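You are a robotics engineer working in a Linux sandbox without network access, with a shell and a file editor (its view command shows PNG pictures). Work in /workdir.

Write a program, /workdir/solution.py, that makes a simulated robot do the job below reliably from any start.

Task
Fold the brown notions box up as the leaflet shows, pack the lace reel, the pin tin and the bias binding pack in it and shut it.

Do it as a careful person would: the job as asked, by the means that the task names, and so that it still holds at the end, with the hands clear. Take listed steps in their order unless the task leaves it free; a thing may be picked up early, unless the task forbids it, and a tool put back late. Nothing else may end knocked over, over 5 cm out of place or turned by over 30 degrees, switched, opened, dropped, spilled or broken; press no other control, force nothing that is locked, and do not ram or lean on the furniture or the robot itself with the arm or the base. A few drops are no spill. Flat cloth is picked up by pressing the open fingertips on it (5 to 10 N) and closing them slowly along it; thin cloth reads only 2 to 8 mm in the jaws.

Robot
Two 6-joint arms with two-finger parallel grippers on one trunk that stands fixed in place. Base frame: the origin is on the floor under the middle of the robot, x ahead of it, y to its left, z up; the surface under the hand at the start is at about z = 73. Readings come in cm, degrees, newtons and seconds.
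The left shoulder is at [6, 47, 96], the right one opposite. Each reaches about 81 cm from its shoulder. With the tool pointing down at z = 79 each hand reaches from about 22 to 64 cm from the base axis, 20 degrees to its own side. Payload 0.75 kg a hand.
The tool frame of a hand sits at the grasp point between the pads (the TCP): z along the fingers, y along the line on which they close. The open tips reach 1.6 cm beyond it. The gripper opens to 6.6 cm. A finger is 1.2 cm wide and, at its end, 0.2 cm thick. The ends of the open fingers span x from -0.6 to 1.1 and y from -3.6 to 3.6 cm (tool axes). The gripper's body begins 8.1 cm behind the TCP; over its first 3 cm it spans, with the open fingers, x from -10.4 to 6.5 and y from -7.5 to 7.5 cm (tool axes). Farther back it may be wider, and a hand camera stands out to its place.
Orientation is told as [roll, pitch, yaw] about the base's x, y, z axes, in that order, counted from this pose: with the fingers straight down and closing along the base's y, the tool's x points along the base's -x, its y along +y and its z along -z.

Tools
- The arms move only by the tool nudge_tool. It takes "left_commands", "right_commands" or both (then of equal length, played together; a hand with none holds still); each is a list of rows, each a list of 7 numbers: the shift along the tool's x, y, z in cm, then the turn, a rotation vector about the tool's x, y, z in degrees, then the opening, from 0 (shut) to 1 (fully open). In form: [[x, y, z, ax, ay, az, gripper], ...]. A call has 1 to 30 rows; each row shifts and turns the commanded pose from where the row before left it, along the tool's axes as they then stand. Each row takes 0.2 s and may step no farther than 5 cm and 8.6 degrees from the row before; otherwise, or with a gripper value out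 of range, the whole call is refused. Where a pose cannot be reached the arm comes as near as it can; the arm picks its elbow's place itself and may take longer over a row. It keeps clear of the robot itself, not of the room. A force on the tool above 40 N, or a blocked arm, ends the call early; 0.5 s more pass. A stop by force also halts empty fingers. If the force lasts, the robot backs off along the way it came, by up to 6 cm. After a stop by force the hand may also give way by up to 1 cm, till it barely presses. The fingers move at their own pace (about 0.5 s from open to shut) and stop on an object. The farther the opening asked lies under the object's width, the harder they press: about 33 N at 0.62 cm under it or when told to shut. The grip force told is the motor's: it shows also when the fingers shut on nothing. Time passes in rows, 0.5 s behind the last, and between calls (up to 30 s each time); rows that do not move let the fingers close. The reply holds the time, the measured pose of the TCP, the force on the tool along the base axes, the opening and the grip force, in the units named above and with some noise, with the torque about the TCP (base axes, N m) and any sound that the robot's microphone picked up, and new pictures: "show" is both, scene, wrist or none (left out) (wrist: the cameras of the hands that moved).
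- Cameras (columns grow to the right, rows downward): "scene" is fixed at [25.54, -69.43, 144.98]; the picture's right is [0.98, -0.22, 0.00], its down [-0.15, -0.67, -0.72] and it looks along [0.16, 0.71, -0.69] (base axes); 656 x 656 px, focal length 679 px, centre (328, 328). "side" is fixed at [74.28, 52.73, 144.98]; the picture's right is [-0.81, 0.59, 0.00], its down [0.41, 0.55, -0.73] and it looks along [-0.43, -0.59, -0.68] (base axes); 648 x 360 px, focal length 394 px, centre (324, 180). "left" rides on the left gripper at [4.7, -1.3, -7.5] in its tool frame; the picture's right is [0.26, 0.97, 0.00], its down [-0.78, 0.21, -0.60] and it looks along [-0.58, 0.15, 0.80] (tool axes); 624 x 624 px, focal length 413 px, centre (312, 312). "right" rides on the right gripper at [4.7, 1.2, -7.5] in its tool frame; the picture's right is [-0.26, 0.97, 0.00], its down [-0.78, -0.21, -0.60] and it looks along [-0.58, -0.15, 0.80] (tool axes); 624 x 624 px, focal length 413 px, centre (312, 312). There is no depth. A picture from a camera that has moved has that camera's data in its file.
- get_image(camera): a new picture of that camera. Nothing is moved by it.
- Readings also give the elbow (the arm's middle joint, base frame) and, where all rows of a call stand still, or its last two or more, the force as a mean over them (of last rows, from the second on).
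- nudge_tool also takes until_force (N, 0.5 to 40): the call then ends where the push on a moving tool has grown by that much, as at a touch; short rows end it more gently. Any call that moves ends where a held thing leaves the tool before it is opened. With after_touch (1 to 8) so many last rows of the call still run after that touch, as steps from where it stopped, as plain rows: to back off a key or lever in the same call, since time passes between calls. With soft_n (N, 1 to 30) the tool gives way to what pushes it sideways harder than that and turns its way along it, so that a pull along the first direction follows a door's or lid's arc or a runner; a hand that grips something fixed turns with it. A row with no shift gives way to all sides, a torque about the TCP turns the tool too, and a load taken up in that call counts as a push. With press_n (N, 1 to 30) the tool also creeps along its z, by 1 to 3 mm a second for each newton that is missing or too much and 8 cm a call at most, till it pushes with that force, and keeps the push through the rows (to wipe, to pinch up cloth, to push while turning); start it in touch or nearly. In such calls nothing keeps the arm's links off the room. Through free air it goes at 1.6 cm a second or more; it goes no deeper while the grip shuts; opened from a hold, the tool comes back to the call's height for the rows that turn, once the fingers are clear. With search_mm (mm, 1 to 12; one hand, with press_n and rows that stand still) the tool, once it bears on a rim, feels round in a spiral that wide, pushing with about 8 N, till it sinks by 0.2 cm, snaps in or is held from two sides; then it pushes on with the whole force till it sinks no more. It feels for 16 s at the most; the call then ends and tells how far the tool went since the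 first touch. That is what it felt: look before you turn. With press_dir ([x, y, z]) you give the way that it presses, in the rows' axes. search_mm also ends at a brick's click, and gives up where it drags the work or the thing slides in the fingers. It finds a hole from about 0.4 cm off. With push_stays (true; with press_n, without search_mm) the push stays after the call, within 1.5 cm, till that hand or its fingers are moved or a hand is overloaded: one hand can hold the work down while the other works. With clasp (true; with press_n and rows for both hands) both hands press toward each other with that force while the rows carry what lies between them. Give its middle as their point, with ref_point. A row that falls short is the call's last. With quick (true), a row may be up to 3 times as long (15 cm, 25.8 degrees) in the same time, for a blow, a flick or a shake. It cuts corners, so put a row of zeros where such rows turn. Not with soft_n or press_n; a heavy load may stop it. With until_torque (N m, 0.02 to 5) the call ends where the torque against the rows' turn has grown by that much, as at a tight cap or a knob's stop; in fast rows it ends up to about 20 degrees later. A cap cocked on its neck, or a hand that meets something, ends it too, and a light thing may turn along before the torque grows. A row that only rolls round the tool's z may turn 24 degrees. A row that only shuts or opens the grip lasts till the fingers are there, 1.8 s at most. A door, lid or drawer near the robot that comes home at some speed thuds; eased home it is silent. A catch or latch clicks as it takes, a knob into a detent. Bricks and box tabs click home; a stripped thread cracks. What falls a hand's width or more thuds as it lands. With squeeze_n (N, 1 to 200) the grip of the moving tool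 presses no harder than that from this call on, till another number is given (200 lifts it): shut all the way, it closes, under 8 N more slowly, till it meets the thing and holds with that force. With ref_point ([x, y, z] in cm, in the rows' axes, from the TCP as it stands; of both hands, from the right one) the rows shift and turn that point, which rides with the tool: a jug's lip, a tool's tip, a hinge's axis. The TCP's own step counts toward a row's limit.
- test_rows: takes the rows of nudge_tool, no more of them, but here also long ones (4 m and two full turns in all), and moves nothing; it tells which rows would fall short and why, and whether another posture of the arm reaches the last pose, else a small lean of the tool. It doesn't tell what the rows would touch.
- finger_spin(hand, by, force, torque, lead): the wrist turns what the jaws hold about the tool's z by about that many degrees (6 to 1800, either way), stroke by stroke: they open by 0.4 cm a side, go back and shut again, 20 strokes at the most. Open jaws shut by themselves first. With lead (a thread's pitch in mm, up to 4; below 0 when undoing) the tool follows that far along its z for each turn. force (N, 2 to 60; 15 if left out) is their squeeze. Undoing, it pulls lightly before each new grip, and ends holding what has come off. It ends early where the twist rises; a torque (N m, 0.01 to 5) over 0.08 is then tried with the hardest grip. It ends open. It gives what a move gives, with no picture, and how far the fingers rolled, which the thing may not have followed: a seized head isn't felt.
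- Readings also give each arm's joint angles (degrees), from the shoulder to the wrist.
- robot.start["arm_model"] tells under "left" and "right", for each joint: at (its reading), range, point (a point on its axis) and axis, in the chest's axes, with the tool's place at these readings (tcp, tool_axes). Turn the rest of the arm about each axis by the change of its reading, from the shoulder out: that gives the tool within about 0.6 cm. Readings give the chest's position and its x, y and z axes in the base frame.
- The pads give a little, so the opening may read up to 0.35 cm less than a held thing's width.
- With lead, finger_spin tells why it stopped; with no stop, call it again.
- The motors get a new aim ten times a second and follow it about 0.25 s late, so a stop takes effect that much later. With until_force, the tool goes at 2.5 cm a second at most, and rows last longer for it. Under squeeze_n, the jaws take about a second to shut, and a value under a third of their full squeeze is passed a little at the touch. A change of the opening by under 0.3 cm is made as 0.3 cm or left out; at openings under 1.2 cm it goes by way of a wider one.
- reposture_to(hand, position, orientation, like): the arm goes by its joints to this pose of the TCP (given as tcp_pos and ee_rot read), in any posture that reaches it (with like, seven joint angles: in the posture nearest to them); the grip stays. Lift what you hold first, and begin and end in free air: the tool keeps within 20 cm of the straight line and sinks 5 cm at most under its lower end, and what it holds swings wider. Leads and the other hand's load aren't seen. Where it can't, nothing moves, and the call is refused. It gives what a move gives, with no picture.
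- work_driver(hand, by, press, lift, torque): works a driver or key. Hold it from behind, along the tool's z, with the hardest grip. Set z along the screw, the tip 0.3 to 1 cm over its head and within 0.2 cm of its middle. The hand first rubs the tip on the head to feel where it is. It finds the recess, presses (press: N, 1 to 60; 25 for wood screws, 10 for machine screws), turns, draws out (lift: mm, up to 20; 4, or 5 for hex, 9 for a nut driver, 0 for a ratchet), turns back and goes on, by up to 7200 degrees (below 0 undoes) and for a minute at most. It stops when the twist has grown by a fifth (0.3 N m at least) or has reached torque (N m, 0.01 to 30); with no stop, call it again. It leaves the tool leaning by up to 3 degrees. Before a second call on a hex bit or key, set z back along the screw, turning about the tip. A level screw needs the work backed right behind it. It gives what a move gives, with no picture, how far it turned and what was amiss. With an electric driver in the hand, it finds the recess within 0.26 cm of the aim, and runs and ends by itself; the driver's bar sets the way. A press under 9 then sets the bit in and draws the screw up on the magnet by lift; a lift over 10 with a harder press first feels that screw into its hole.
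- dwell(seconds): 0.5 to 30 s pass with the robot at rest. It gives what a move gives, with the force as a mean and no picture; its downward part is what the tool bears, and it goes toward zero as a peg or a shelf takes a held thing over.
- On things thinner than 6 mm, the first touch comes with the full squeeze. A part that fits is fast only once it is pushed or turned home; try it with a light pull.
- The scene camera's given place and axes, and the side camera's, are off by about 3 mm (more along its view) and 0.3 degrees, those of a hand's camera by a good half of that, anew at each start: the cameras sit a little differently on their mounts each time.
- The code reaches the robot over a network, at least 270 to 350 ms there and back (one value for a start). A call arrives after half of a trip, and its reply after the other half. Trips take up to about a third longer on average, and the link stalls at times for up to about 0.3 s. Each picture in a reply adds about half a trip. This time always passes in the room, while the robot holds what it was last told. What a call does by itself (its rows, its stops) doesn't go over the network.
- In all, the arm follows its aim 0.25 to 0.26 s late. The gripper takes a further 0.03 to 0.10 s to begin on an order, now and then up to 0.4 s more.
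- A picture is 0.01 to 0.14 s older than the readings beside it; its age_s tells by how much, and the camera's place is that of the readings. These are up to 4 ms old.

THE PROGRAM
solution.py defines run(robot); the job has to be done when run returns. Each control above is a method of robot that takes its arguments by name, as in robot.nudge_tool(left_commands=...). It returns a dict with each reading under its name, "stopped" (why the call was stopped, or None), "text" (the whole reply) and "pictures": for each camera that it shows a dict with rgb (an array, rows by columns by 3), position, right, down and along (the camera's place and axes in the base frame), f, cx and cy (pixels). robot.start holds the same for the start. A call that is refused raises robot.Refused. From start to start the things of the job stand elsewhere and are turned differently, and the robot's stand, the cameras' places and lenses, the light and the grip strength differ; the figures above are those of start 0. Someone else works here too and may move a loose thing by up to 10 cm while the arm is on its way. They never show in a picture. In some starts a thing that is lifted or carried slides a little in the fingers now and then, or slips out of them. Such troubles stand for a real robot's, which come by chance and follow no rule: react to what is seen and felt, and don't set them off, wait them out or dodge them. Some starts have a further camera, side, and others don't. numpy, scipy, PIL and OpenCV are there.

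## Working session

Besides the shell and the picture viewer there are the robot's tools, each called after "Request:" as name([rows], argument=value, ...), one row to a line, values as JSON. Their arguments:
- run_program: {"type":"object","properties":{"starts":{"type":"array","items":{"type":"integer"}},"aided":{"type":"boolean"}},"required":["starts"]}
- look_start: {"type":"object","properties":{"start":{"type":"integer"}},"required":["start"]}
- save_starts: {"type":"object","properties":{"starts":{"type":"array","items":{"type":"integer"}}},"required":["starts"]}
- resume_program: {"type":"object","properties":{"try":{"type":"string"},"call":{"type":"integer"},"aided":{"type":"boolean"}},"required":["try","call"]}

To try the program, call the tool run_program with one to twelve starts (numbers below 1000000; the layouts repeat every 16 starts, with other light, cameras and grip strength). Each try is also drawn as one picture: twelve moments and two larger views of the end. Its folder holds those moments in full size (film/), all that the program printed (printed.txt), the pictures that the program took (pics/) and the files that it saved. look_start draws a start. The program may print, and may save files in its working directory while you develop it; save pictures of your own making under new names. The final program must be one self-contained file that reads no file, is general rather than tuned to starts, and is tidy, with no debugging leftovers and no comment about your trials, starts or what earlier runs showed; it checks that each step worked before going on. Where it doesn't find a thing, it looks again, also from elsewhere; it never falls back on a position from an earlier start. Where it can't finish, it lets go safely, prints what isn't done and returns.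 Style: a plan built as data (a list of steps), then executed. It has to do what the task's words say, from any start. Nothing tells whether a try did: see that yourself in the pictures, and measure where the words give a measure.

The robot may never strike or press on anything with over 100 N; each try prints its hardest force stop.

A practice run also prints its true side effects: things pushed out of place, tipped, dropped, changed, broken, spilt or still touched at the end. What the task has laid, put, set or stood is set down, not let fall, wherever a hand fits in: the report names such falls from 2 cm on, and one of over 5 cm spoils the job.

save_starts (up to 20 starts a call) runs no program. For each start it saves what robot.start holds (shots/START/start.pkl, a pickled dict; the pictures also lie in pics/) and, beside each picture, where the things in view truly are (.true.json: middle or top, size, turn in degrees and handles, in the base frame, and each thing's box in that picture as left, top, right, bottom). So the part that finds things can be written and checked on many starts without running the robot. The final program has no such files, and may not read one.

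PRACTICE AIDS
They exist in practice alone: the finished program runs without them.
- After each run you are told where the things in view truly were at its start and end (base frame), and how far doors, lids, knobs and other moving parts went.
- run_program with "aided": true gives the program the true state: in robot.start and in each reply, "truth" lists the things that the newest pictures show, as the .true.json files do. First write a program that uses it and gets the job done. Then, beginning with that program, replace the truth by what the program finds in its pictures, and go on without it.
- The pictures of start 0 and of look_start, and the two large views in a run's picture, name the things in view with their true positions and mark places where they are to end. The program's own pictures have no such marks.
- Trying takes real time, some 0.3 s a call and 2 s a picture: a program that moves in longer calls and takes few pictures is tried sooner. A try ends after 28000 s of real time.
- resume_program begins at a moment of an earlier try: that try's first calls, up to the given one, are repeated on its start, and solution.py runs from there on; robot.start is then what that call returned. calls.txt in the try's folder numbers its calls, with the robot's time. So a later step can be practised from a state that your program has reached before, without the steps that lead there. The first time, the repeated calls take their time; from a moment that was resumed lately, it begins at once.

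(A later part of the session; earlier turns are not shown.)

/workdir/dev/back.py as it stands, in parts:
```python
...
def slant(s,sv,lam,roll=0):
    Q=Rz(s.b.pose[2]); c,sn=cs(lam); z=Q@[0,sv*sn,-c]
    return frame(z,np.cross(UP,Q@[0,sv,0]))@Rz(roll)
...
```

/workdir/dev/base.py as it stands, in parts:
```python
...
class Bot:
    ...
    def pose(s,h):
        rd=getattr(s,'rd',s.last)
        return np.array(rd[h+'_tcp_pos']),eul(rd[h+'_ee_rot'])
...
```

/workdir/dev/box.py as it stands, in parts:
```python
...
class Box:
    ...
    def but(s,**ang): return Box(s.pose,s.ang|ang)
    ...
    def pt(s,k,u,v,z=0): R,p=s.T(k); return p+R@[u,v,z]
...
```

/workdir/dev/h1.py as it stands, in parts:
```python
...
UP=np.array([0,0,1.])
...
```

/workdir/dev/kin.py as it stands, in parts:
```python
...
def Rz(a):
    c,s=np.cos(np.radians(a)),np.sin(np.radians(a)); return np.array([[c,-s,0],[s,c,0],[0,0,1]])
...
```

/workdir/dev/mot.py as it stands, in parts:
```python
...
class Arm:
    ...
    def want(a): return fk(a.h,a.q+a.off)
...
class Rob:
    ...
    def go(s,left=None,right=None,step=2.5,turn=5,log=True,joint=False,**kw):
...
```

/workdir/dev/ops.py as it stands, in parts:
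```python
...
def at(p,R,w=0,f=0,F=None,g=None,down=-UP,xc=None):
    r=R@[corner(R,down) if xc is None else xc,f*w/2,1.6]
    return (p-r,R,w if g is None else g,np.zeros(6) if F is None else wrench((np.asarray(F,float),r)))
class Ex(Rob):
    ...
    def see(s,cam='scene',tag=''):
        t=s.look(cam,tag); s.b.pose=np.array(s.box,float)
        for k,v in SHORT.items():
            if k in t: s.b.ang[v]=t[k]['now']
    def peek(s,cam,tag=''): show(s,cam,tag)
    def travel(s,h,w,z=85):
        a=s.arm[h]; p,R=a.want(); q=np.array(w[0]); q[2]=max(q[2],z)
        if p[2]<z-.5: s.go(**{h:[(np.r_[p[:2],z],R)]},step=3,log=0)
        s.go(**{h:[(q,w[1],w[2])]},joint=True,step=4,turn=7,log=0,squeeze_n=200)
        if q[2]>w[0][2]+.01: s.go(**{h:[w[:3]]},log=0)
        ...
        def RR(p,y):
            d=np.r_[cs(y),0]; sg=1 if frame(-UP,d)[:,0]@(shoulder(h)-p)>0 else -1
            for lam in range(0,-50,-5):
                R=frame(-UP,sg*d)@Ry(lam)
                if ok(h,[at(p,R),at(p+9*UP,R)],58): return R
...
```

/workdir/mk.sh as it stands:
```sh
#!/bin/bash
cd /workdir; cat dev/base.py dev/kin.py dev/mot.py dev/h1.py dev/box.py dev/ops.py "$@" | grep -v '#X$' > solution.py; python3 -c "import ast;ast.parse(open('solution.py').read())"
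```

Request:
resume_program(try="065_start9", call=414, aided=true)

```text
start 9: the program ran to its end; ended at 769 s after 34 calls; force stops 0; side effects: finished was pushed out of place; notions box front is still touched; notions box inner is still touched; picture: runs/073_start9/film.png
truly, at the start (base frame, cm): brown notions box middle [44.6, -11.6, 73.1], turned 3.0 degrees; lace reel middle [44.2, 34.4, 73.9], turned -4.0 degrees; brown notions box inside top [44.6, -11.4, 73.3], turned 3.0 degrees; pin tin middle [34.6, -34.6, 73.9], turned 95.0 degrees; bias binding pack middle [32.8, 25.2, 73.8], turned -43.0 degrees; brown notions box left front ear middle [34.0, -21.6, 73.1], turned to -0.0 degrees (shut 90.0, open 0.0); brown notions box left side middle [33.5, -12.1, 73.1], turned to 0.0 degrees (shut 90.0, open 0.0); brown notions box front wall middle [45.0, -20.9, 73.1], turned to -0.0 degrees (shut 90.0, open 0.0); brown notions box wall top middle [45.1, -23.6, 73.1], turned to -0.0 degrees (shut 90.0, open 0.0); brown notions box inner wall middle [45.3, -26.3, 73.1], turned to 0.0 degrees (shut 90.0, open 0.0); brown notions box lid flap middle [43.4, 14.9, 73.1], turned to 0.0 degrees (shut 90.0, open 0.0); brown notions box left back ear middle [33.1, -2.8, 73.1], turned to 0.0 degrees (shut 90.0, open 0.0); brown notions box back wall middle [44.2, -2.3, 73.1], turned to -0.0 degrees (shut 90.0, open 0.0); brown notions box left lid wing middle [33.8, 6.4, 73.1], turned to 0.0 degrees (shut 90.0, open 0.0); brown notions box lid middle [43.8, 6.5, 73.1], turned to -0.0 degrees (shut 90.0, open 0.0); brown notions box right front ear middle [56.1, -20.6, 73.1], turned to -0.0 degrees (shut 90.0, open 0.0)
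truly, at the end (base frame, cm): brown notions box middle [39.4, 4.0, 73.2], turned 0.0 degrees; lace reel middle [52.3, 32.6, 75.6], turned 5.0 degrees; brown notions box inside top [39.4, 4.2, 73.3], turned 0.0 degrees; pin tin middle [55.9, -42.2, 73.9], turned 95.0 degrees; bias binding pack middle [60.5, 32.4, 73.8], turned 7.0 degrees; brown notions box wall top middle [39.4, -2.6, 78.0], turned to 90.2 degrees (shut 90.0, open 0.0); brown notions box inner wall middle [39.4, -2.3, 75.6], turned to 90.4 degrees (shut 90.0, open 0.0); brown notions box front wall middle [39.4, -2.9, 75.6], turned to 89.5 degrees (shut 90.0, open 0.0); brown notions box lid flap middle [39.4, 24.7, 86.1], turned to 48.6 degrees (shut 90.0, open 0.0); brown notions box left front ear middle [33.6, -2.6, 75.6], turned to 89.6 degrees (shut 90.0, open 0.0); brown notions box right front ear middle [45.1, -2.6, 75.6], turned to 89.6 degrees (shut 90.0, open 0.0); brown notions box lid middle [39.4, 19.7, 80.2], turned to 0.5 degrees (shut 90.0, open 0.0); brown notions box left lid wing middle [31.3, 18.8, 81.7], turned to 94.2 degrees (shut 90.0, open 0.0); brown notions box right lid wing middle [47.5, 18.8, 81.7], turned to 93.3 degrees (shut 90.0, open 0.0); brown notions box left side middle [30.7, 4.0, 75.6], turned to 89.2 degrees (shut 90.0, open 0.0); brown notions box right side middle [48.0, 4.0, 75.6], turned to 90.0 degrees (shut 90.0, open 0.0)
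truly, parts that move: brown notions box left front ear turns from 90 (shut) to 0 (open) degrees: -0 at the start, -18.6 to 152.2 on the way, 89.6 at the end; brown notions box left side turns from 90 (shut) to 0 (open) degrees: 0 at the start, -0.1 to 145.9 on the way, 89.2 at the end; brown notions box front wall turns from 90 (shut) to 0 (open) degrees: -0 at the start, -0.1 to 91.4 on the way, 89.5 at the end; brown notions box wall top turns from 90 (shut) to 0 (open) degrees: -0 at the start, -0 to 90.2 on the way, 90.2 at the end; brown notions box inner wall turns from 90 (shut) to 0 (open) degrees: 0 at the start, 0 to 106 on the way, 90.4 at the end; brown notions box lid flap turns from 90 (shut) to 0 (open) degrees: 0 at the start, 0 to 89.3 on the way, 48.6 at the end; brown notions box left back ear turns from 90 (shut) to 0 (open) degrees: 0 at the start, -18.8 to 172 on the way, 91.5 at the end; brown notions box back wall turns from 90 (shut) to 0 (open) degrees: -0 at the start, -1.5 to 4.1 on the way, -0 at the end
    [4] [41.0, -0.1, 73.4] -2.0 1 LS=89 RS=90 LF=90 RF=90 FW=90 WT=90 IW=90 LW=94 RW=93 FL=49
#8 t=725 l e=[-0.13 -0.16 -0.05] er=[ 0.4  0.  -0.4] F=[  9. -10.  -4.] w=0.0 g=23.6
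   swept [9] [41.0, 0.0, 73.5] -2.0 1 LS=89 RS=90 LF=90 RF=90 LB=172 RB=81 FW=90 WT=90 IW=90 LW=94
   done [11] [40.9, 0.1, 73.5] -2.0 1 LS=89 RS=90 LF=90 RF=90 LB=92 RB=81 FW=90 WT=90 IW=90 LW=94
#15 t=736 l e=[0.12 0.21 0.15] er=[-0.  -0.   0.1] F=[-14.  12.   3.] w=0.0 g=24.0
   swept [16] [41.3, -0.1, 73.6] -3.0 1 LS=89 RS=90 LF=90 RF=90 LB=92 RB=166 FW=90 WT=90 IW=90 RW=93
   done [18] [41.3, -0.1, 73.5] -3.0 1 LS=89 RS=90 LF=90 RF=90 LB=92 RB=89 FW=90 WT=90 IW=90 RW=93
#21 t=746 r e=[-0.05 -0.17 -0.27] er=[-0.2  0.3 -0.2] F=[-1. -3. 12.] w=0.83 g=29.7
    [22] [39.2, 3.9, 73.2] 0.0 0 LS=89 RS=90 LF=90 RF=90 LB=92 RB=89 FW=90 WT=90 IW=90 FL=49
#25 t=756 r e=[ 0.07 -0.19 -0.23] er=[-0.4  0.  -0. ] F=[10. 10. -7.] w=0.83 g=30.6
   tilt [26] [39.4, 3.5, 74.9] 0.0 14 LS=89 RS=90 LF=90 RF=90 LB=92 RB=89 FW=90 WT=90 IW=90 FL=49
#27 t=759 l e=[-0.02  0.2  -0.06] er=[ 0.4 -0.3  0. ] F=[ 8. -0. -8.] w=2.99 g=0.0
#27 t=759 r e=[ 0.12 -0.14 -0.05] er=[ 0.   0.1 -0.3] F=[ -8. -10.   3.] w=0.83 g=30.0
   under [28] [39.6, 3.7, 74.6] 0.0 10 LS=89 RS=90 LF=90 RF=90 FW=90 WT=90 IW=90 LID=7 LW=94 RW=93 FL=49
#29 t=761 l e=[-0.21  0.28 -0.43] er=[ 0.6  0.2 -0. ] F=[-3.  2. -8.] w=2.99 g=0.1
#29 t=761 r e=[-0.04 -0.02 -0.25] er=[-0.4  0.1 -0.2] F=[-1. -2. 12.] w=0.86 g=30.0
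#30 t=764 l e=[-0.5  -0.13 -0.19] er=[ 0.3 -0.2 -0.3] F=[-7.  7.  2.] w=2.99 g=0.1
   up [31] [39.4, 4.0, 73.3] 0.0 1 LS=89 RS=90 LF=90 RF=90 FW=90 WT=90 IW=90 LID=10 LW=94 RW=93 FL=49
    [32] [39.4, 4.0, 73.3] 0.0 1 LS=89 RS=90 LF=90 RF=90 FW=90 WT=90 IW=90 LID=10 LW=94 RW=93 FL=49
#33 t=768 l e=[-0.03  0.04 -0.03] er=[ 0.  -0.3  0. ] F=[-0. -0.  4.] w=2.99 g=0.0
   rest [34] [39.4, 4.0, 73.2] 0.0 0 LS=89 RS=90 LF=90 RF=90 FW=90 WT=90 IW=90 LW=94 RW=93 FL=49
```

```bash
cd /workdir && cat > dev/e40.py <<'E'
def shut(s):
    V=Rz(s.b.pose[2])[:,1]; RR=slant(s,1,63); RO=-90
    def RL(t): return slant(s,-1,t,RO)
    if RL(0)[0,0]>0: RO=90
    sg=1 if RL(0)[:,1]@V>0 else -1
    print('roll',RO,sg,RL(0))
    def L(bw,lid=0,r=10.5,out=0,F=0,t=50,w=0):
        b=s.b.but(BW=bw,LID=lid); Q,_=b.T('LID'); return at(b.pt('LID',0,11.7+r,-.15-out),RL(t),w,sg,xc=0,F=-F*Q[:,2])
    def S(v,up=0,F=0): return at(s.b.pt('F',0,v,4.85+up),RR,g=4,xc=.6,F=F*UP)
    def T(lid,fl,r,t=0,F=0,sq=0):
        b=s.b.but(BW=90,LID=lid,FL=fl); p=b.pt('FL',0,24.5+r,-.15); R=RL(t); d=sg*R[:,1]; Q,_=b.T('LID')
        w=((b.pt('LID',0,20,-.15)-p)@Q[:,2])/(d@Q[:,2]); print('   w',round(w,2))
        return at(p,R,w,-sg,g=min(6.6,w-sq),xc=0,F=F*UP)
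    def say(tag):
        s.see('right',tag); b=s.b; print('      tip',(Rz(-b.pose[2])@(b.pt('FL',0,28.4,-.15)-b.pt('F',0,0)))[1:])
    p,R=s.arm['right'].want(); s.go(right=[(p,R,3),(p,R,3),(p+5*UP,R,3)],log=0)
    s.travel('right',S(-5.8,3),z=83); s.go(right=[S(-5.8,.5),S(-5.8),S(-5.8,F=16)],step=1)
    bw=39; w=L(bw,out=2.5); s.go(left=[w],joint=True)
    s.go(left=[*[L(f,F=1,out=.2) for f in(45,55,65,75,85)],L(90,F=2,out=.2),L(90,12,F=2,out=.2),L(90,24,F=2),L(90,36,F=2),L(90,48,F=2),L(90,58,F=2)]); s.peek('scene','58')
    s.go(right=[S(-5.8),S(-6,.6),S(-9,.6),S(-17,2)]); say('released')
    s.go(left=[L(90,58,F=2,w=w) for w in(2,4,5)]+[L(90,58,F=2,w=5,t=15)]); say('over')
    s.go(left=[T(59,58,3,F=2)],step=1); say('a')
    s.go(left=[T(61,72,3,F=2),T(64,88,2.7,F=3)],step=.5); say('b')
    s.go(left=[T(68,100,2.3,F=4,sq=.1)],step=.5); say('c')
    s.go(left=[T(71,106,2.,F=6,sq=.2)],step=.5); say('d')
    s.go(left=[T(76,101,1.45,F=8,sq=.2)],step=.5); say('e'); s.peek('scene')
    s.go(left=[L(90,77,6.5,F=5,t=t,w=6.6) for t in(0,10,20,30)]); say('rocked')
    s.go(left=[L(90,80,7.5,F=5,t=30,w=3),L(90,85,9,F=6,t=30),L(90,91,10.5,F=12,t=30)],step=1); say('down')
    s.go(left=[L(90,90,t=30),L(90,90,out=4,t=30),L(90,90,out=8,t=30)]); say('off'); s.see('scene')
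def run(robot):
    s=Ex(robot,9,[39.4,4,0],dict(LS=89,RS=89,LF=90,RF=90,FW=89,WT=90,IW=89,LB=92,RB=88,LW=94,RW=93,FL=49,BW=39),['left','right'])
    shut(s)
E
./mk.sh dev/back.py dev/e40.py
```

```text
(no output)
```

Request:
resume_program(try="073_start9", call=448, aided=true)

```text
start 9: the program crashed; ended at 799 s after 14 calls; force stops 0; side effects: finished was pushed out of place; notions box flap is still touched; picture: runs/074_start9/film.png
truly, at the start (base frame, cm): brown notions box middle [44.6, -11.6, 73.1], turned 3.0 degrees; lace reel middle [44.2, 34.4, 73.9], turned -4.0 degrees; brown notions box inside top [44.6, -11.4, 73.3], turned 3.0 degrees; pin tin middle [34.6, -34.6, 73.9], turned 95.0 degrees; bias binding pack middle [32.8, 25.2, 73.8], turned -43.0 degrees; brown notions box left front ear middle [34.0, -21.6, 73.1], turned to -0.0 degrees (shut 90.0, open 0.0); brown notions box left side middle [33.5, -12.1, 73.1], turned to 0.0 degrees (shut 90.0, open 0.0); brown notions box front wall middle [45.0, -20.9, 73.1], turned to -0.0 degrees (shut 90.0, open 0.0); brown notions box wall top middle [45.1, -23.6, 73.1], turned to -0.0 degrees (shut 90.0, open 0.0); brown notions box inner wall middle [45.3, -26.3, 73.1], turned to 0.0 degrees (shut 90.0, open 0.0); brown notions box lid flap middle [43.4, 14.9, 73.1], turned to 0.0 degrees (shut 90.0, open 0.0); brown notions box left back ear middle [33.1, -2.8, 73.1], turned to 0.0 degrees (shut 90.0, open 0.0); brown notions box back wall middle [44.2, -2.3, 73.1], turned to -0.0 degrees (shut 90.0, open 0.0); brown notions box left lid wing middle [33.8, 6.4, 73.1], turned to 0.0 degrees (shut 90.0, open 0.0); brown notions box lid middle [43.8, 6.5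, 73.1], turned to -0.0 degrees (shut 90.0, open 0.0); brown notions box right front ear middle [56.1, -20.6, 73.1], turned to -0.0 degrees (shut 90.0, open 0.0)
truly, at the end (base frame, cm): brown notions box middle [39.4, 1.7, 73.1], turned 0.0 degrees; lace reel middle [52.3, 32.6, 75.6], turned 5.0 degrees; brown notions box inside top [39.4, 1.9, 73.3], turned 0.0 degrees; pin tin middle [55.9, -42.2, 73.9], turned 95.0 degrees; bias binding pack middle [60.5, 32.4, 73.8], turned 7.0 degrees; brown notions box lid flap middle [39.4, -4.2, 84.1], turned to 48.5 degrees (shut 90.0, open 0.0); brown notions box lid middle [39.4, 3.1, 81.3], turned to 58.4 degrees (shut 90.0, open 0.0); brown notions box wall top middle [39.4, -4.9, 77.9], turned to 93.9 degrees (shut 90.0, open 0.0); brown notions box left lid wing middle [31.4, 2.0, 79.9], turned to 94.2 degrees (shut 90.0, open 0.0); brown notions box right lid wing middle [47.5, 1.9, 79.9], turned to 93.3 degrees (shut 90.0, open 0.0); brown notions box front wall middle [39.4, -5.2, 75.6], turned to 89.4 degrees (shut 90.0, open 0.0); brown notions box inner wall middle [39.4, -4.5, 75.5], turned to 85.2 degrees (shut 90.0, open 0.0); brown notions box left side middle [30.8, 1.7, 75.6], turned to 89.7 degrees (shut 90.0, open 0.0); brown notions box back wall middle [39.4, 8.6, 75.6], turned to 90.2 degrees (shut 90.0, open 0.0); brown notions box right side middle [48.1, 1.7, 75.6], turned to 90.0 degrees (shut 90.0, open 0.0); brown notions box left back ear middle [33.5, 8.2, 75.6], turned to 91.3 degrees (shut 90.0, open 0.0)
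truly, parts that move: brown notions box left front ear turns from 90 (shut) to 0 (open) degrees: -0 at the start, -0 to -0 on the way, -0 at the end; brown notions box left side turns from 90 (shut) to 0 (open) degrees: 0 at the start, 0 to 89.7 on the way, 89.7 at the end; brown notions box front wall turns from 90 (shut) to 0 (open) degrees: -0 at the start, -0 to 90.5 on the way, 89.4 at the end; brown notions box wall top turns from 90 (shut) to 0 (open) degrees: -0 at the start, -0 to 93.9 on the way, 93.9 at the end; brown notions box inner wall turns from 90 (shut) to 0 (open) degrees: 0 at the start, 0 to 90.5 on the way, 85.2 at the end; brown notions box lid flap turns from 90 (shut) to 0 (open) degrees: 0 at the start, 0 to 89.3 on the way, 48.5 at the end; brown notions box left back ear turns from 90 (shut) to 0 (open) degrees: 0 at the start, 0 to 172 on the way, 91.3 at the end; brown notions box back wall turns from 90 (shut) to 0 (open) degrees: -0 at the start, -0.8 to 90.6 on the way, 90.2 at the end
roll -90 1 [[-1.  0.  0.]
 [ 0.  1.  0.]
 [ 0.  0. -1.]]
#7 t=782 r e=[0.07 0.09 0.15] er=[ 0.6  0.5 -0.3] F=[-1. -1. 22.] w=4.06 g=0.8
#8 t=788 l e=[-0.11  0.12 -0.18] er=[ 0.2  0.1 -0.2] F=[-0.  1. -6.] w=0.0 g=23.6
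#9 t=792 l e=[-0.27  0.2  -0.41] er=[ 0.5  0.4 -0.2] F=[-7.  8.  5.] w=0.0 g=23.0
   58 [10] [39.4, 4.0, 73.2] 0.0 0 LS=90 RS=90 LB=92 FW=90 WT=94 IW=85 BW=91 LID=60 LW=94 RW=93 FL=49
#11 t=795 r e=[-0.1  -0.12 -0.23] er=[-0.1 -0.1  0.1] F=[ 7.  4. -8.] w=4.03 g=0.1
   released [12] [39.4, 3.7, 73.1] 0.0 0 LS=90 RS=90 LB=92 FW=89 WT=94 IW=85 BW=90 LID=59 LW=94 RW=93 FL=49
      tip [-7.91 10.25]
#13 t=798 l e=[-0.26 -0.05 -0.29] er=[-0.   0.1  0. ] F=[-9. 12. -0.] w=5.02 g=0.5
   over [14] [39.4, 1.7, 73.1] 0.0 0 LS=90 RS=90 LB=91 FW=89 WT=94 IW=85 BW=90 LID=58 LW=94 RW=93 FL=48
      tip [-7.81 10.47]
   w 5.08
Traceback (most recent call last):
  File "solution.py", line 487, in run
    shut(s)
    ~~~~^^^
  File "solution.py", line 477, in shut
    s.go(left=[T(59,58,3,F=2)],step=1); say('a')
    ~~~~^^^^^^^^^^^^^^^^^^^^^^^^^^^^^^
  File "solution.py", line 147, in go
    a=s.arm[h]; rows[h].append(a.row(q1+(q2-q1)*k/n if joint else a.solve(p+(p2-p)*k/n,R@rv(d*k/n)),g,w1+(w2-w1)*k/n))
                                                                  ~~~~~~~^^^^^^^^^^^^^^^^^^^^^^^^^^
  File "solution.py", line 116, in solve
    if q is None or (q<LO+1).any() or (q>HI-1).any() or q[2]<20: raise RuntimeError(f'unreachable {a.h} {p} {q}')
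                                                                 ^^^^^^^^^^^^^^^^^^^^^^^^^^^^^^^^^^^^^^^^^^^^^^^^
RuntimeError: unreachable left [39.4  -2.57 84.91] [-56.03  66.29  19.36  -0.    94.35 -56.03]
```

```bash
cd /workdir; ls; ls dev; cat mk.sh; wc -l dev/*.py
```

```text
dev
lib0.py
mk.sh
pics
plot.py
runs
sheet.py
shots
solution.py
start0
tmp
an1.py
an2.py
an3.py
an4.py
back.py
base.py
box.py
e1.py
e10.py
e11.py
e12.py
e13.py
e14.py
e15.py
e16.py
e17.py
e18.py
e19.py
e2.py
e20.py
e21.py
e22.py
e23.py
e24.py
e25.py
e26.py
e27.py
e28.py
e29.py
e3.py
e30.py
e31.py
e32.py
e33.py
e34.py
e35.py
e36.py
e37.py
e38.py
e39.py
e4.py
e40.py
e5.py
e6.py
e7.py
e8.py
e9.py
fit0.py
fitlib.py
h1.py
kin.py
mot.py
ops.py
#!/bin/bash
cd /workdir; cat dev/base.py dev/kin.py dev/mot.py dev/h1.py dev/box.py dev/ops.py "$@" | grep -v '#X$' > solution.py; python3 -c "import ast;ast.parse(open('solution.py').read())"
   30 dev/an1.py
   25 dev/an2.py
   61 dev/an3.py
   11 dev/an4.py
   72 dev/back.py
   63 dev/base.py
   15 dev/box.py
   29 dev/e1.py
   23 dev/e10.py
   33 dev/e11.py
   19 dev/e12.py
    7 dev/e13.py
    3 dev/e14.py
   20 dev/e15.py
   21 dev/e16.py
   12 dev/e17.py
   13 dev/e18.py
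   22 dev/e19.py
   27 dev/e2.py
    3 dev/e20.py
    3 dev/e21.py
   20 dev/e22.py
    9 dev/e23.py
   16 dev/e24.py
   24 dev/e25.py
   22 dev/e26.py
   36 dev/e27.py
   38 dev/e28.py
   38 dev/e29.py
   18 dev/e3.py
    9 dev/e30.py
    9 dev/e31.py
    5 dev/e32.py
    4 dev/e33.py
    4 dev/e34.py
    5 dev/e35.py
    4 dev/e36.py
    7 dev/e37.py
   11 dev/e38.py
    7 dev/e39.py
   24 dev/e4.py
   32 dev/e40.py
   10 dev/e5.py
   18 dev/e6.py
   27 dev/e7.py
   14 dev/e8.py
   17 dev/e9.py
   52 dev/fit0.py
   38 dev/fitlib.py
    8 dev/h1.py
   35 dev/kin.py
   87 dev/mot.py
  176 dev/ops.py
 1336 total
```

```bash
cd /workdir; cat dev/base.py dev/kin.py dev/mot.py
```

```text
import numpy as np, cv2, pickle, json
from scipy.spatial.transform import Rotation as Rot
np.set_printoptions(precision=2, suppress=True, linewidth=200)
R0=np.diag([-1.,1.,-1.])
def eul(e): return Rot.from_euler('xyz',e,degrees=True).as_matrix()@R0
def rv(v): return Rot.from_rotvec(v,degrees=True).as_matrix()
def logr(R): return Rot.from_matrix(R).as_rotvec(degrees=True)
def unit(v):
    v=np.asarray(v,float); return v/np.linalg.norm(v)
def frame(z,y):
    z=unit(z); y=np.asarray(y,float); y=unit(y-z*(y@z)); return np.column_stack([np.cross(y,z),y,z])
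class Bot:
    def __init__(s,robot,cmd=None):
        s.r=robot; s.last=robot.start; s.n=0
        s.cmd={h:s.pose(h) for h in('left','right')} if cmd is None else cmd
        s.g={h:min(1,s.last[h+'_width']/6.6) for h in('left','right')}
        s.rd=dict(robot.start)
    def pose(s,h):
        rd=getattr(s,'rd',s.last)
        return np.array(rd[h+'_tcp_pos']),eul(rd[h+'_ee_rot'])
    def take(s,r):
        s.last=r; s.rd.update(r); s.n+=1; return r
    def rows(s,h,way,step=2.5,turn=6):
        p,R=s.cmd[h]; out=[]; g=s.g[h]
        for w in way:
            q=p if w[0] is None else np.asarray(w[0],float); Q=R if w[1] is None else w[1]
            g=g if len(w)<3 or w[2] is None else w[2]
            d=logr(R.T@Q); n=max(1,int(np.ceil(max(np.linalg.norm(q-p)/step,np.linalg.norm(d)/turn)-1e-6)))
            dp=(q-p)/n
            for i in range(n):
                out.append([*(R.T@dp),*(d/n),g]); R=R@rv(d/n)
            p=q
        return out,(p,R),g
    def go(s,left=None,right=None,step=2.5,turn=6,log=True,**kw):
        pl={h:s.rows(h,w,step,turn) for h,w in(('left',left),('right',right)) if w}
        n=max(len(v[0]) for v in pl.values())
        for h,v in pl.items(): v[0].extend([[0,0,0,0,0,0,v[2]]]*(n-len(v[0])))
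        for i in range(0,n,30):
            r=s.take(s.r.nudge_tool(**{h+'_commands':[[float(x) for x in row] for row in v[0][i:i+30]] for h,v in pl.items()},**kw))
            if r['stopped']: break
        for h,v in pl.items():
            s.cmd[h]=v[1]; s.g[h]=v[2]
            if log: s.tell(h)
        if r['stopped']: print('  STOP',r['stopped'])
        return r
    def tell(s,h):
        p,R=s.pose(h); c,C=s.cmd[h]
        print(f"#{s.n} t={s.rd['time_s']:.1f} {h[0]} p={p} e={p-c} er={logr(R@C.T)} F={np.array(s.rd[h+'_ft_force'])} w={s.rd[h+'_width']}")
    def pic(s,cam):
        r=s.take(s.r.get_image(camera=cam)); return r['pictures'][cam]
    def truth(s):
        t=s.last.get('truth'); 
        if t is None: return {}
        if isinstance(t,dict): t=t.get('things',t)
        return {x['name'].replace('brown notions box','').strip() or 'box':x for x in t}
SHORT={'left side':'LS','right side':'RS','left front ear':'LF','right front ear':'RF','left back ear':'LB','right back ear':'RB','front wall':'FW','wall top':'WT','inner wall':'IW','back wall':'BW','lid':'LID','left lid wing':'LW','right lid wing':'RW','lid flap':'FL'}
def show(b,cam='scene',tag=''):
    b.pic(cam); t=b.truth(); x=t.get('box',{})
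    print('  ',tag,f'[{b.n}]',x.get('centre'),x.get('yaw'),x.get('tilt'),' '.join(f"{v}={t[k]['now']:.0f}" for k,v in SHORT.items() if k in t and abs(t[k]['now'])>.6))
    return t
def rep(b,h,p,R):
    e=Rot.from_matrix(R@R0).as_euler('xyz',degrees=True)
    b.take(b.r.reposture_to(hand=h,position=[float(x) for x in p],orientation=[float(x) for x in e])); b.cmd[h]=(np.array(p,float),R)
import numpy as np
from base import eul,logr  #X
SIDE={'left':1,'right':-1}
def Ry(a):
    c,s=np.cos(np.radians(a)),np.sin(np.radians(a)); return np.array([[c,0,s],[0,1,0],[-s,0,c]])
def Rz(a):
    c,s=np.cos(np.radians(a)),np.sin(np.radians(a)); return np.array([[c,-s,0],[s,c,0],[0,0,1]])
def Rx(a):
    c,s=np.cos(np.radians(a)),np.sin(np.radians(a)); return np.array([[1,0,0],[0,c,-s],[0,s,c]])
TOOL=19.97
def shoulder(h): return np.array([6.,47.*SIDE[h],96.])
def chain(h,q):
    S=shoulder(h); A=Rz(q[0]); B=A@Ry(q[1]); E=S+B@[5.955,0,30]; C=B@Ry(q[2]); W=E+30*C[:,2]
    D=C@Rz(q[3]); F=D@Ry(q[4]); R=F@Rz(q[5])
    return W+TOOL*R[:,2],R,np.array([S,S,E,E,W,W]),np.array([A[:,2],A[:,1],A[:,1],C[:,2],D[:,1],R[:,2]])
def fk(h,q): return chain(h,q)[:2]
def jac(h,q):
    p,R,P,A=chain(h,q); return np.vstack([np.cross(A,p-P).T,A.T])
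def qread(h,rd):
    q=np.array(rd[h+'_joint angles'],float)[[0,1,3,4,5,6]]; return q*[-SIDE[h],1,1,-SIDE[h],1,-SIDE[h]]
LO=np.array([-175,-104,2,-175,-105,-175.]); HI=np.array([175,70,178,175,126,175.])
def ik(h,p,R,near=None):
    w=np.asarray(p)-TOOL*R[:,2]-shoulder(h); a=np.degrees(np.arctan2(w[1],w[0])); r=np.hypot(w[0],w[1]); d=np.hypot(r,w[2]); U=np.hypot(5.955,30); o=np.degrees(np.arctan2(5.955,30))
    c=(d*d-U*U-900)/(60*U)
    if abs(c)>1: return None
    e=np.arccos(c); b=np.degrees(np.arctan2(r,w[2])-np.arctan2(30*np.sin(e),U+30*np.cos(e)))-o; e=np.degrees(e)+o
    M=(Rz(a)@Ry(b+e)).T@R; t=np.degrees(np.arccos(np.clip(M[2,2],-1,1)))
    f=np.degrees(np.arctan2(M[1,2],M[0,2])); g=np.degrees(np.arctan2(M[2,1],-M[2,0]))
    wr=lambda x:(x+180)%360-180
    Q=[np.array([a,b,e,f,t,g]),np.array([a,b,e,wr(f+180),-t,wr(g+180)])]
    return Q[0] if near is None else min(Q,key=lambda q:np.abs(q-near).sum())
def qfuse(h,rd):
    q=qread(h,rd);p,R=fk(h,q);J=jac(h,q);J[:3]*=np.pi/180
    A=np.vstack([J[:3]/.012,J[3:]/.03,np.eye(6)/.03]);y=np.r_[(rd[h+'_tcp_pos']-p)/.012,logr(eul(rd[h+'_ee_rot'])@R.T)/.03,np.zeros(6)]
    return q+np.linalg.lstsq(A,y,rcond=None)[0]
CAL={(4,'left'):[-.9,-.23,.47,.1,-2.12,-.9],(4,'right'):[-.88,.3,-.42,.36,2.1,.16],(9,'left'):[.59,-.13,.33,-1.18,.07,1.61],(9,'right'):[1.1,.01,.17,-2.07,-1.11,2.33]}
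GIVE=np.array([.87,.26,.2,.69,.33,8])
def wrench(*FP): return sum(np.r_[F,np.cross(r,F)] for F,r in FP)
def lag(h,q,s):
    p,R,P,A=chain(h,q); t=np.zeros(6)
    for k,c,m in((1,(P[1]+P[2])/2,.8),(2,(P[2]+P[4])/2,.7),(4,P[4]+R[:,2]*7,.9)):
        for j in(1,2):
            if j<=k: t[j]+=np.cross((c-P[j])/100,[0,0,-9.81*m])@A[j]
    return np.array([0,-.145*t[1],-.11*t[2],0,0,0])+s*np.array([.12,.35+.055*abs(t[1]),.3,.15,.2,.15])
class Arm:
    frozen=False
    def __init__(a,h,rd,off):
        a.h=h; a.off=np.array(off,float); a.sync(rd); a.g=min(1,rd[h+'_width']/6.6)
    def sync(a,rd):
        a.q=qfuse(a.h,rd); a.aim=(np.array(rd[a.h+'_tcp_pos']),eul(rd[a.h+'_ee_rot'])); a.s=np.zeros(6); a.w=np.zeros(6)
    def want(a): return fk(a.h,a.q+a.off)
    def solve(a,p,R):
        q=ik(a.h,p,R,a.q+a.off)
        if q is None or (q<LO+1).any() or (q>HI-1).any() or q[2]<20: raise RuntimeError(f'unreachable {a.h} {p} {q}')
        return q-a.off
    def row(a,q,g,w):
        a.s=a.s if a.frozen else np.clip(a.s+(q-a.q)/.12,-1,1); a.q=q; a.g=g; a.w=w
        p,R=fk(a.h,q+lag(a.h,q,a.s)-GIVE*(jac(a.h,q).T@w)/100)
        return p,R,g
class Rob:
    def __init__(s,robot,st,box=None):
        s.r=robot; s.rd=dict(robot.start); s.last=robot.start; s.n=0; s.box=box
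        s.arm={h:Arm(h,s.rd,CAL[st,h]) for h in SIDE}
    def anchor(s,h,p=None,R=None):
        a=s.arm[h]; q=qfuse(h,s.rd)
        if p is not None: a.q=q; q2=a.solve(np.asarray(p,float),R); a.s=np.clip((q2-q)/.12,-1,1); q=q2
        a.q=q; p,R=fk(h,q+lag(h,q,a.s)); e=Rot.from_matrix(R@R0).as_euler('xyz',degrees=True); k=-SIDE[h]
        s.take(s.r.reposture_to(hand=h,position=[float(x) for x in p],orientation=[float(x) for x in e],like=[float(x) for x in(k*q[0],q[1],0,q[2],k*q[3],q[4],k*q[5])])); a.aim=(p,R)
    take=Bot.take; pic=Bot.pic; truth=Bot.truth
    def true(s,h): return fk(h,qfuse(h,s.rd)+s.arm[h].off)
    def go(s,left=None,right=None,step=2.5,turn=5,log=True,joint=False,**kw):
        W={h:w for h,w in(('left',left),('right',right)) if w}; rows={h:[] for h in W}
        for i in range(max(map(len,W.values()))):
            seg={}; n=1
            for h,w in W.items():
                a=s.arm[h]; p,R=a.want(); x=w[min(i,len(w)-1)]
                p2=p if x[0] is None else np.asarray(x[0],float); R2=R if x[1] is None else x[1]; g=a.g if len(x)<3 or x[2] is None else min(1,x[2]/6.6)
                d=logr(R.T@R2); seg[h]=(p,R,p2,d,g,a.q,a.solve(p2,R2) if joint else None,a.w,np.asarray(x[3],float) if len(x)>3 else np.zeros(6))
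                n=max(n,np.linalg.norm((seg[h][8]-a.w)[:3])/5)
                n=max(n,np.linalg.norm(p2-p)/step,np.linalg.norm(d)/turn)
                if joint: n=max(n,np.abs(seg[h][6]-a.q).max()/turn*1.2)
            n=int(np.ceil(n-1e-6))
            for k in range(1,n+1):
                for h,(p,R,p2,d,g,q1,q2,w1,w2) in seg.items():
                    a=s.arm[h]; rows[h].append(a.row(q1+(q2-q1)*k/n if joint else a.solve(p+(p2-p)*k/n,R@rv(d*k/n)),g,w1+(w2-w1)*k/n))
        i=0; N=len(next(iter(rows.values())))
        while i<N:
            cm={}
            for h in W:
                cm[h]=[]; P,Q=s.arm[h].aim
                for p,R,g in rows[h][i:i+30]: cm[h].append([float(x) for x in(*(Q.T@(p-P)),*logr(Q.T@R),g)]); P,Q=p,R
                s.arm[h].aim=(P,Q)
            r=s.take(s.r.nudge_tool(**{h+'_commands':v for h,v in cm.items()},**kw))
            extra=[l for l in r['text'].split('\n') if not l.startswith(('stops so','left_','right_','time_s','chest','left joints','right joints'))]
            if extra: print('   TXT',extra)
            if r['stopped'] and 'held thing left' in r['stopped']:
                k=int(r['text'].split('stopped in row ')[1].split()[0]); i=min(i+k,N-1)
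                for h in SIDE:
                    a=s.arm[h]
                    if h not in W: W[h]=0; rows[h]=[(*a.aim,a.g)]*N
                    a.aim=(np.array(s.rd[h+'_tcp_pos']),eul(s.rd[h+'_ee_rot']))
                continue
            if r['stopped']:
                for h in W: s.arm[h].sync(s.rd)
                break
            i+=30
        if log:
            for h in W: s.tell(h)
        return r
    def tell(s,h):
        p,R=s.true(h); c,C=s.arm[h].want()
        print(f"#{s.n} t={s.rd['time_s']:.0f} {h[0]} e={(p-c).round(2)} er={logr(R@C.T).round(1)} F={np.array(s.rd[h+'_ft_force']).round(0)} w={s.rd[h+'_width']} g={s.rd[h+'_gripper_force']}")
    def B(s,u,v,z): return Rz(s.box[2])@[u,v,0]+[s.box[0],s.box[1],73+z]
    def look(s,cam,tag=''):
        t=show(s,cam,tag)
        M={'box':(0,0),'front wall':(0,-9.3),'back wall':(0,9.3),'lid':(0,18.1),'inner wall':(0,-14.75)}
        if 'box' in t:
            ax=[np.array(t[k]['axis'][:2])*sg for k,sg in(('front wall',-1),('back wall',1)) if k in t]
            y=t['box']['yaw']
            if ax: v=np.mean(ax,0); y=(y+np.degrees(np.arctan2(v[1],v[0])))/2
            s.box=np.array([*t['box']['centre'][:2],y])
        return t
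```

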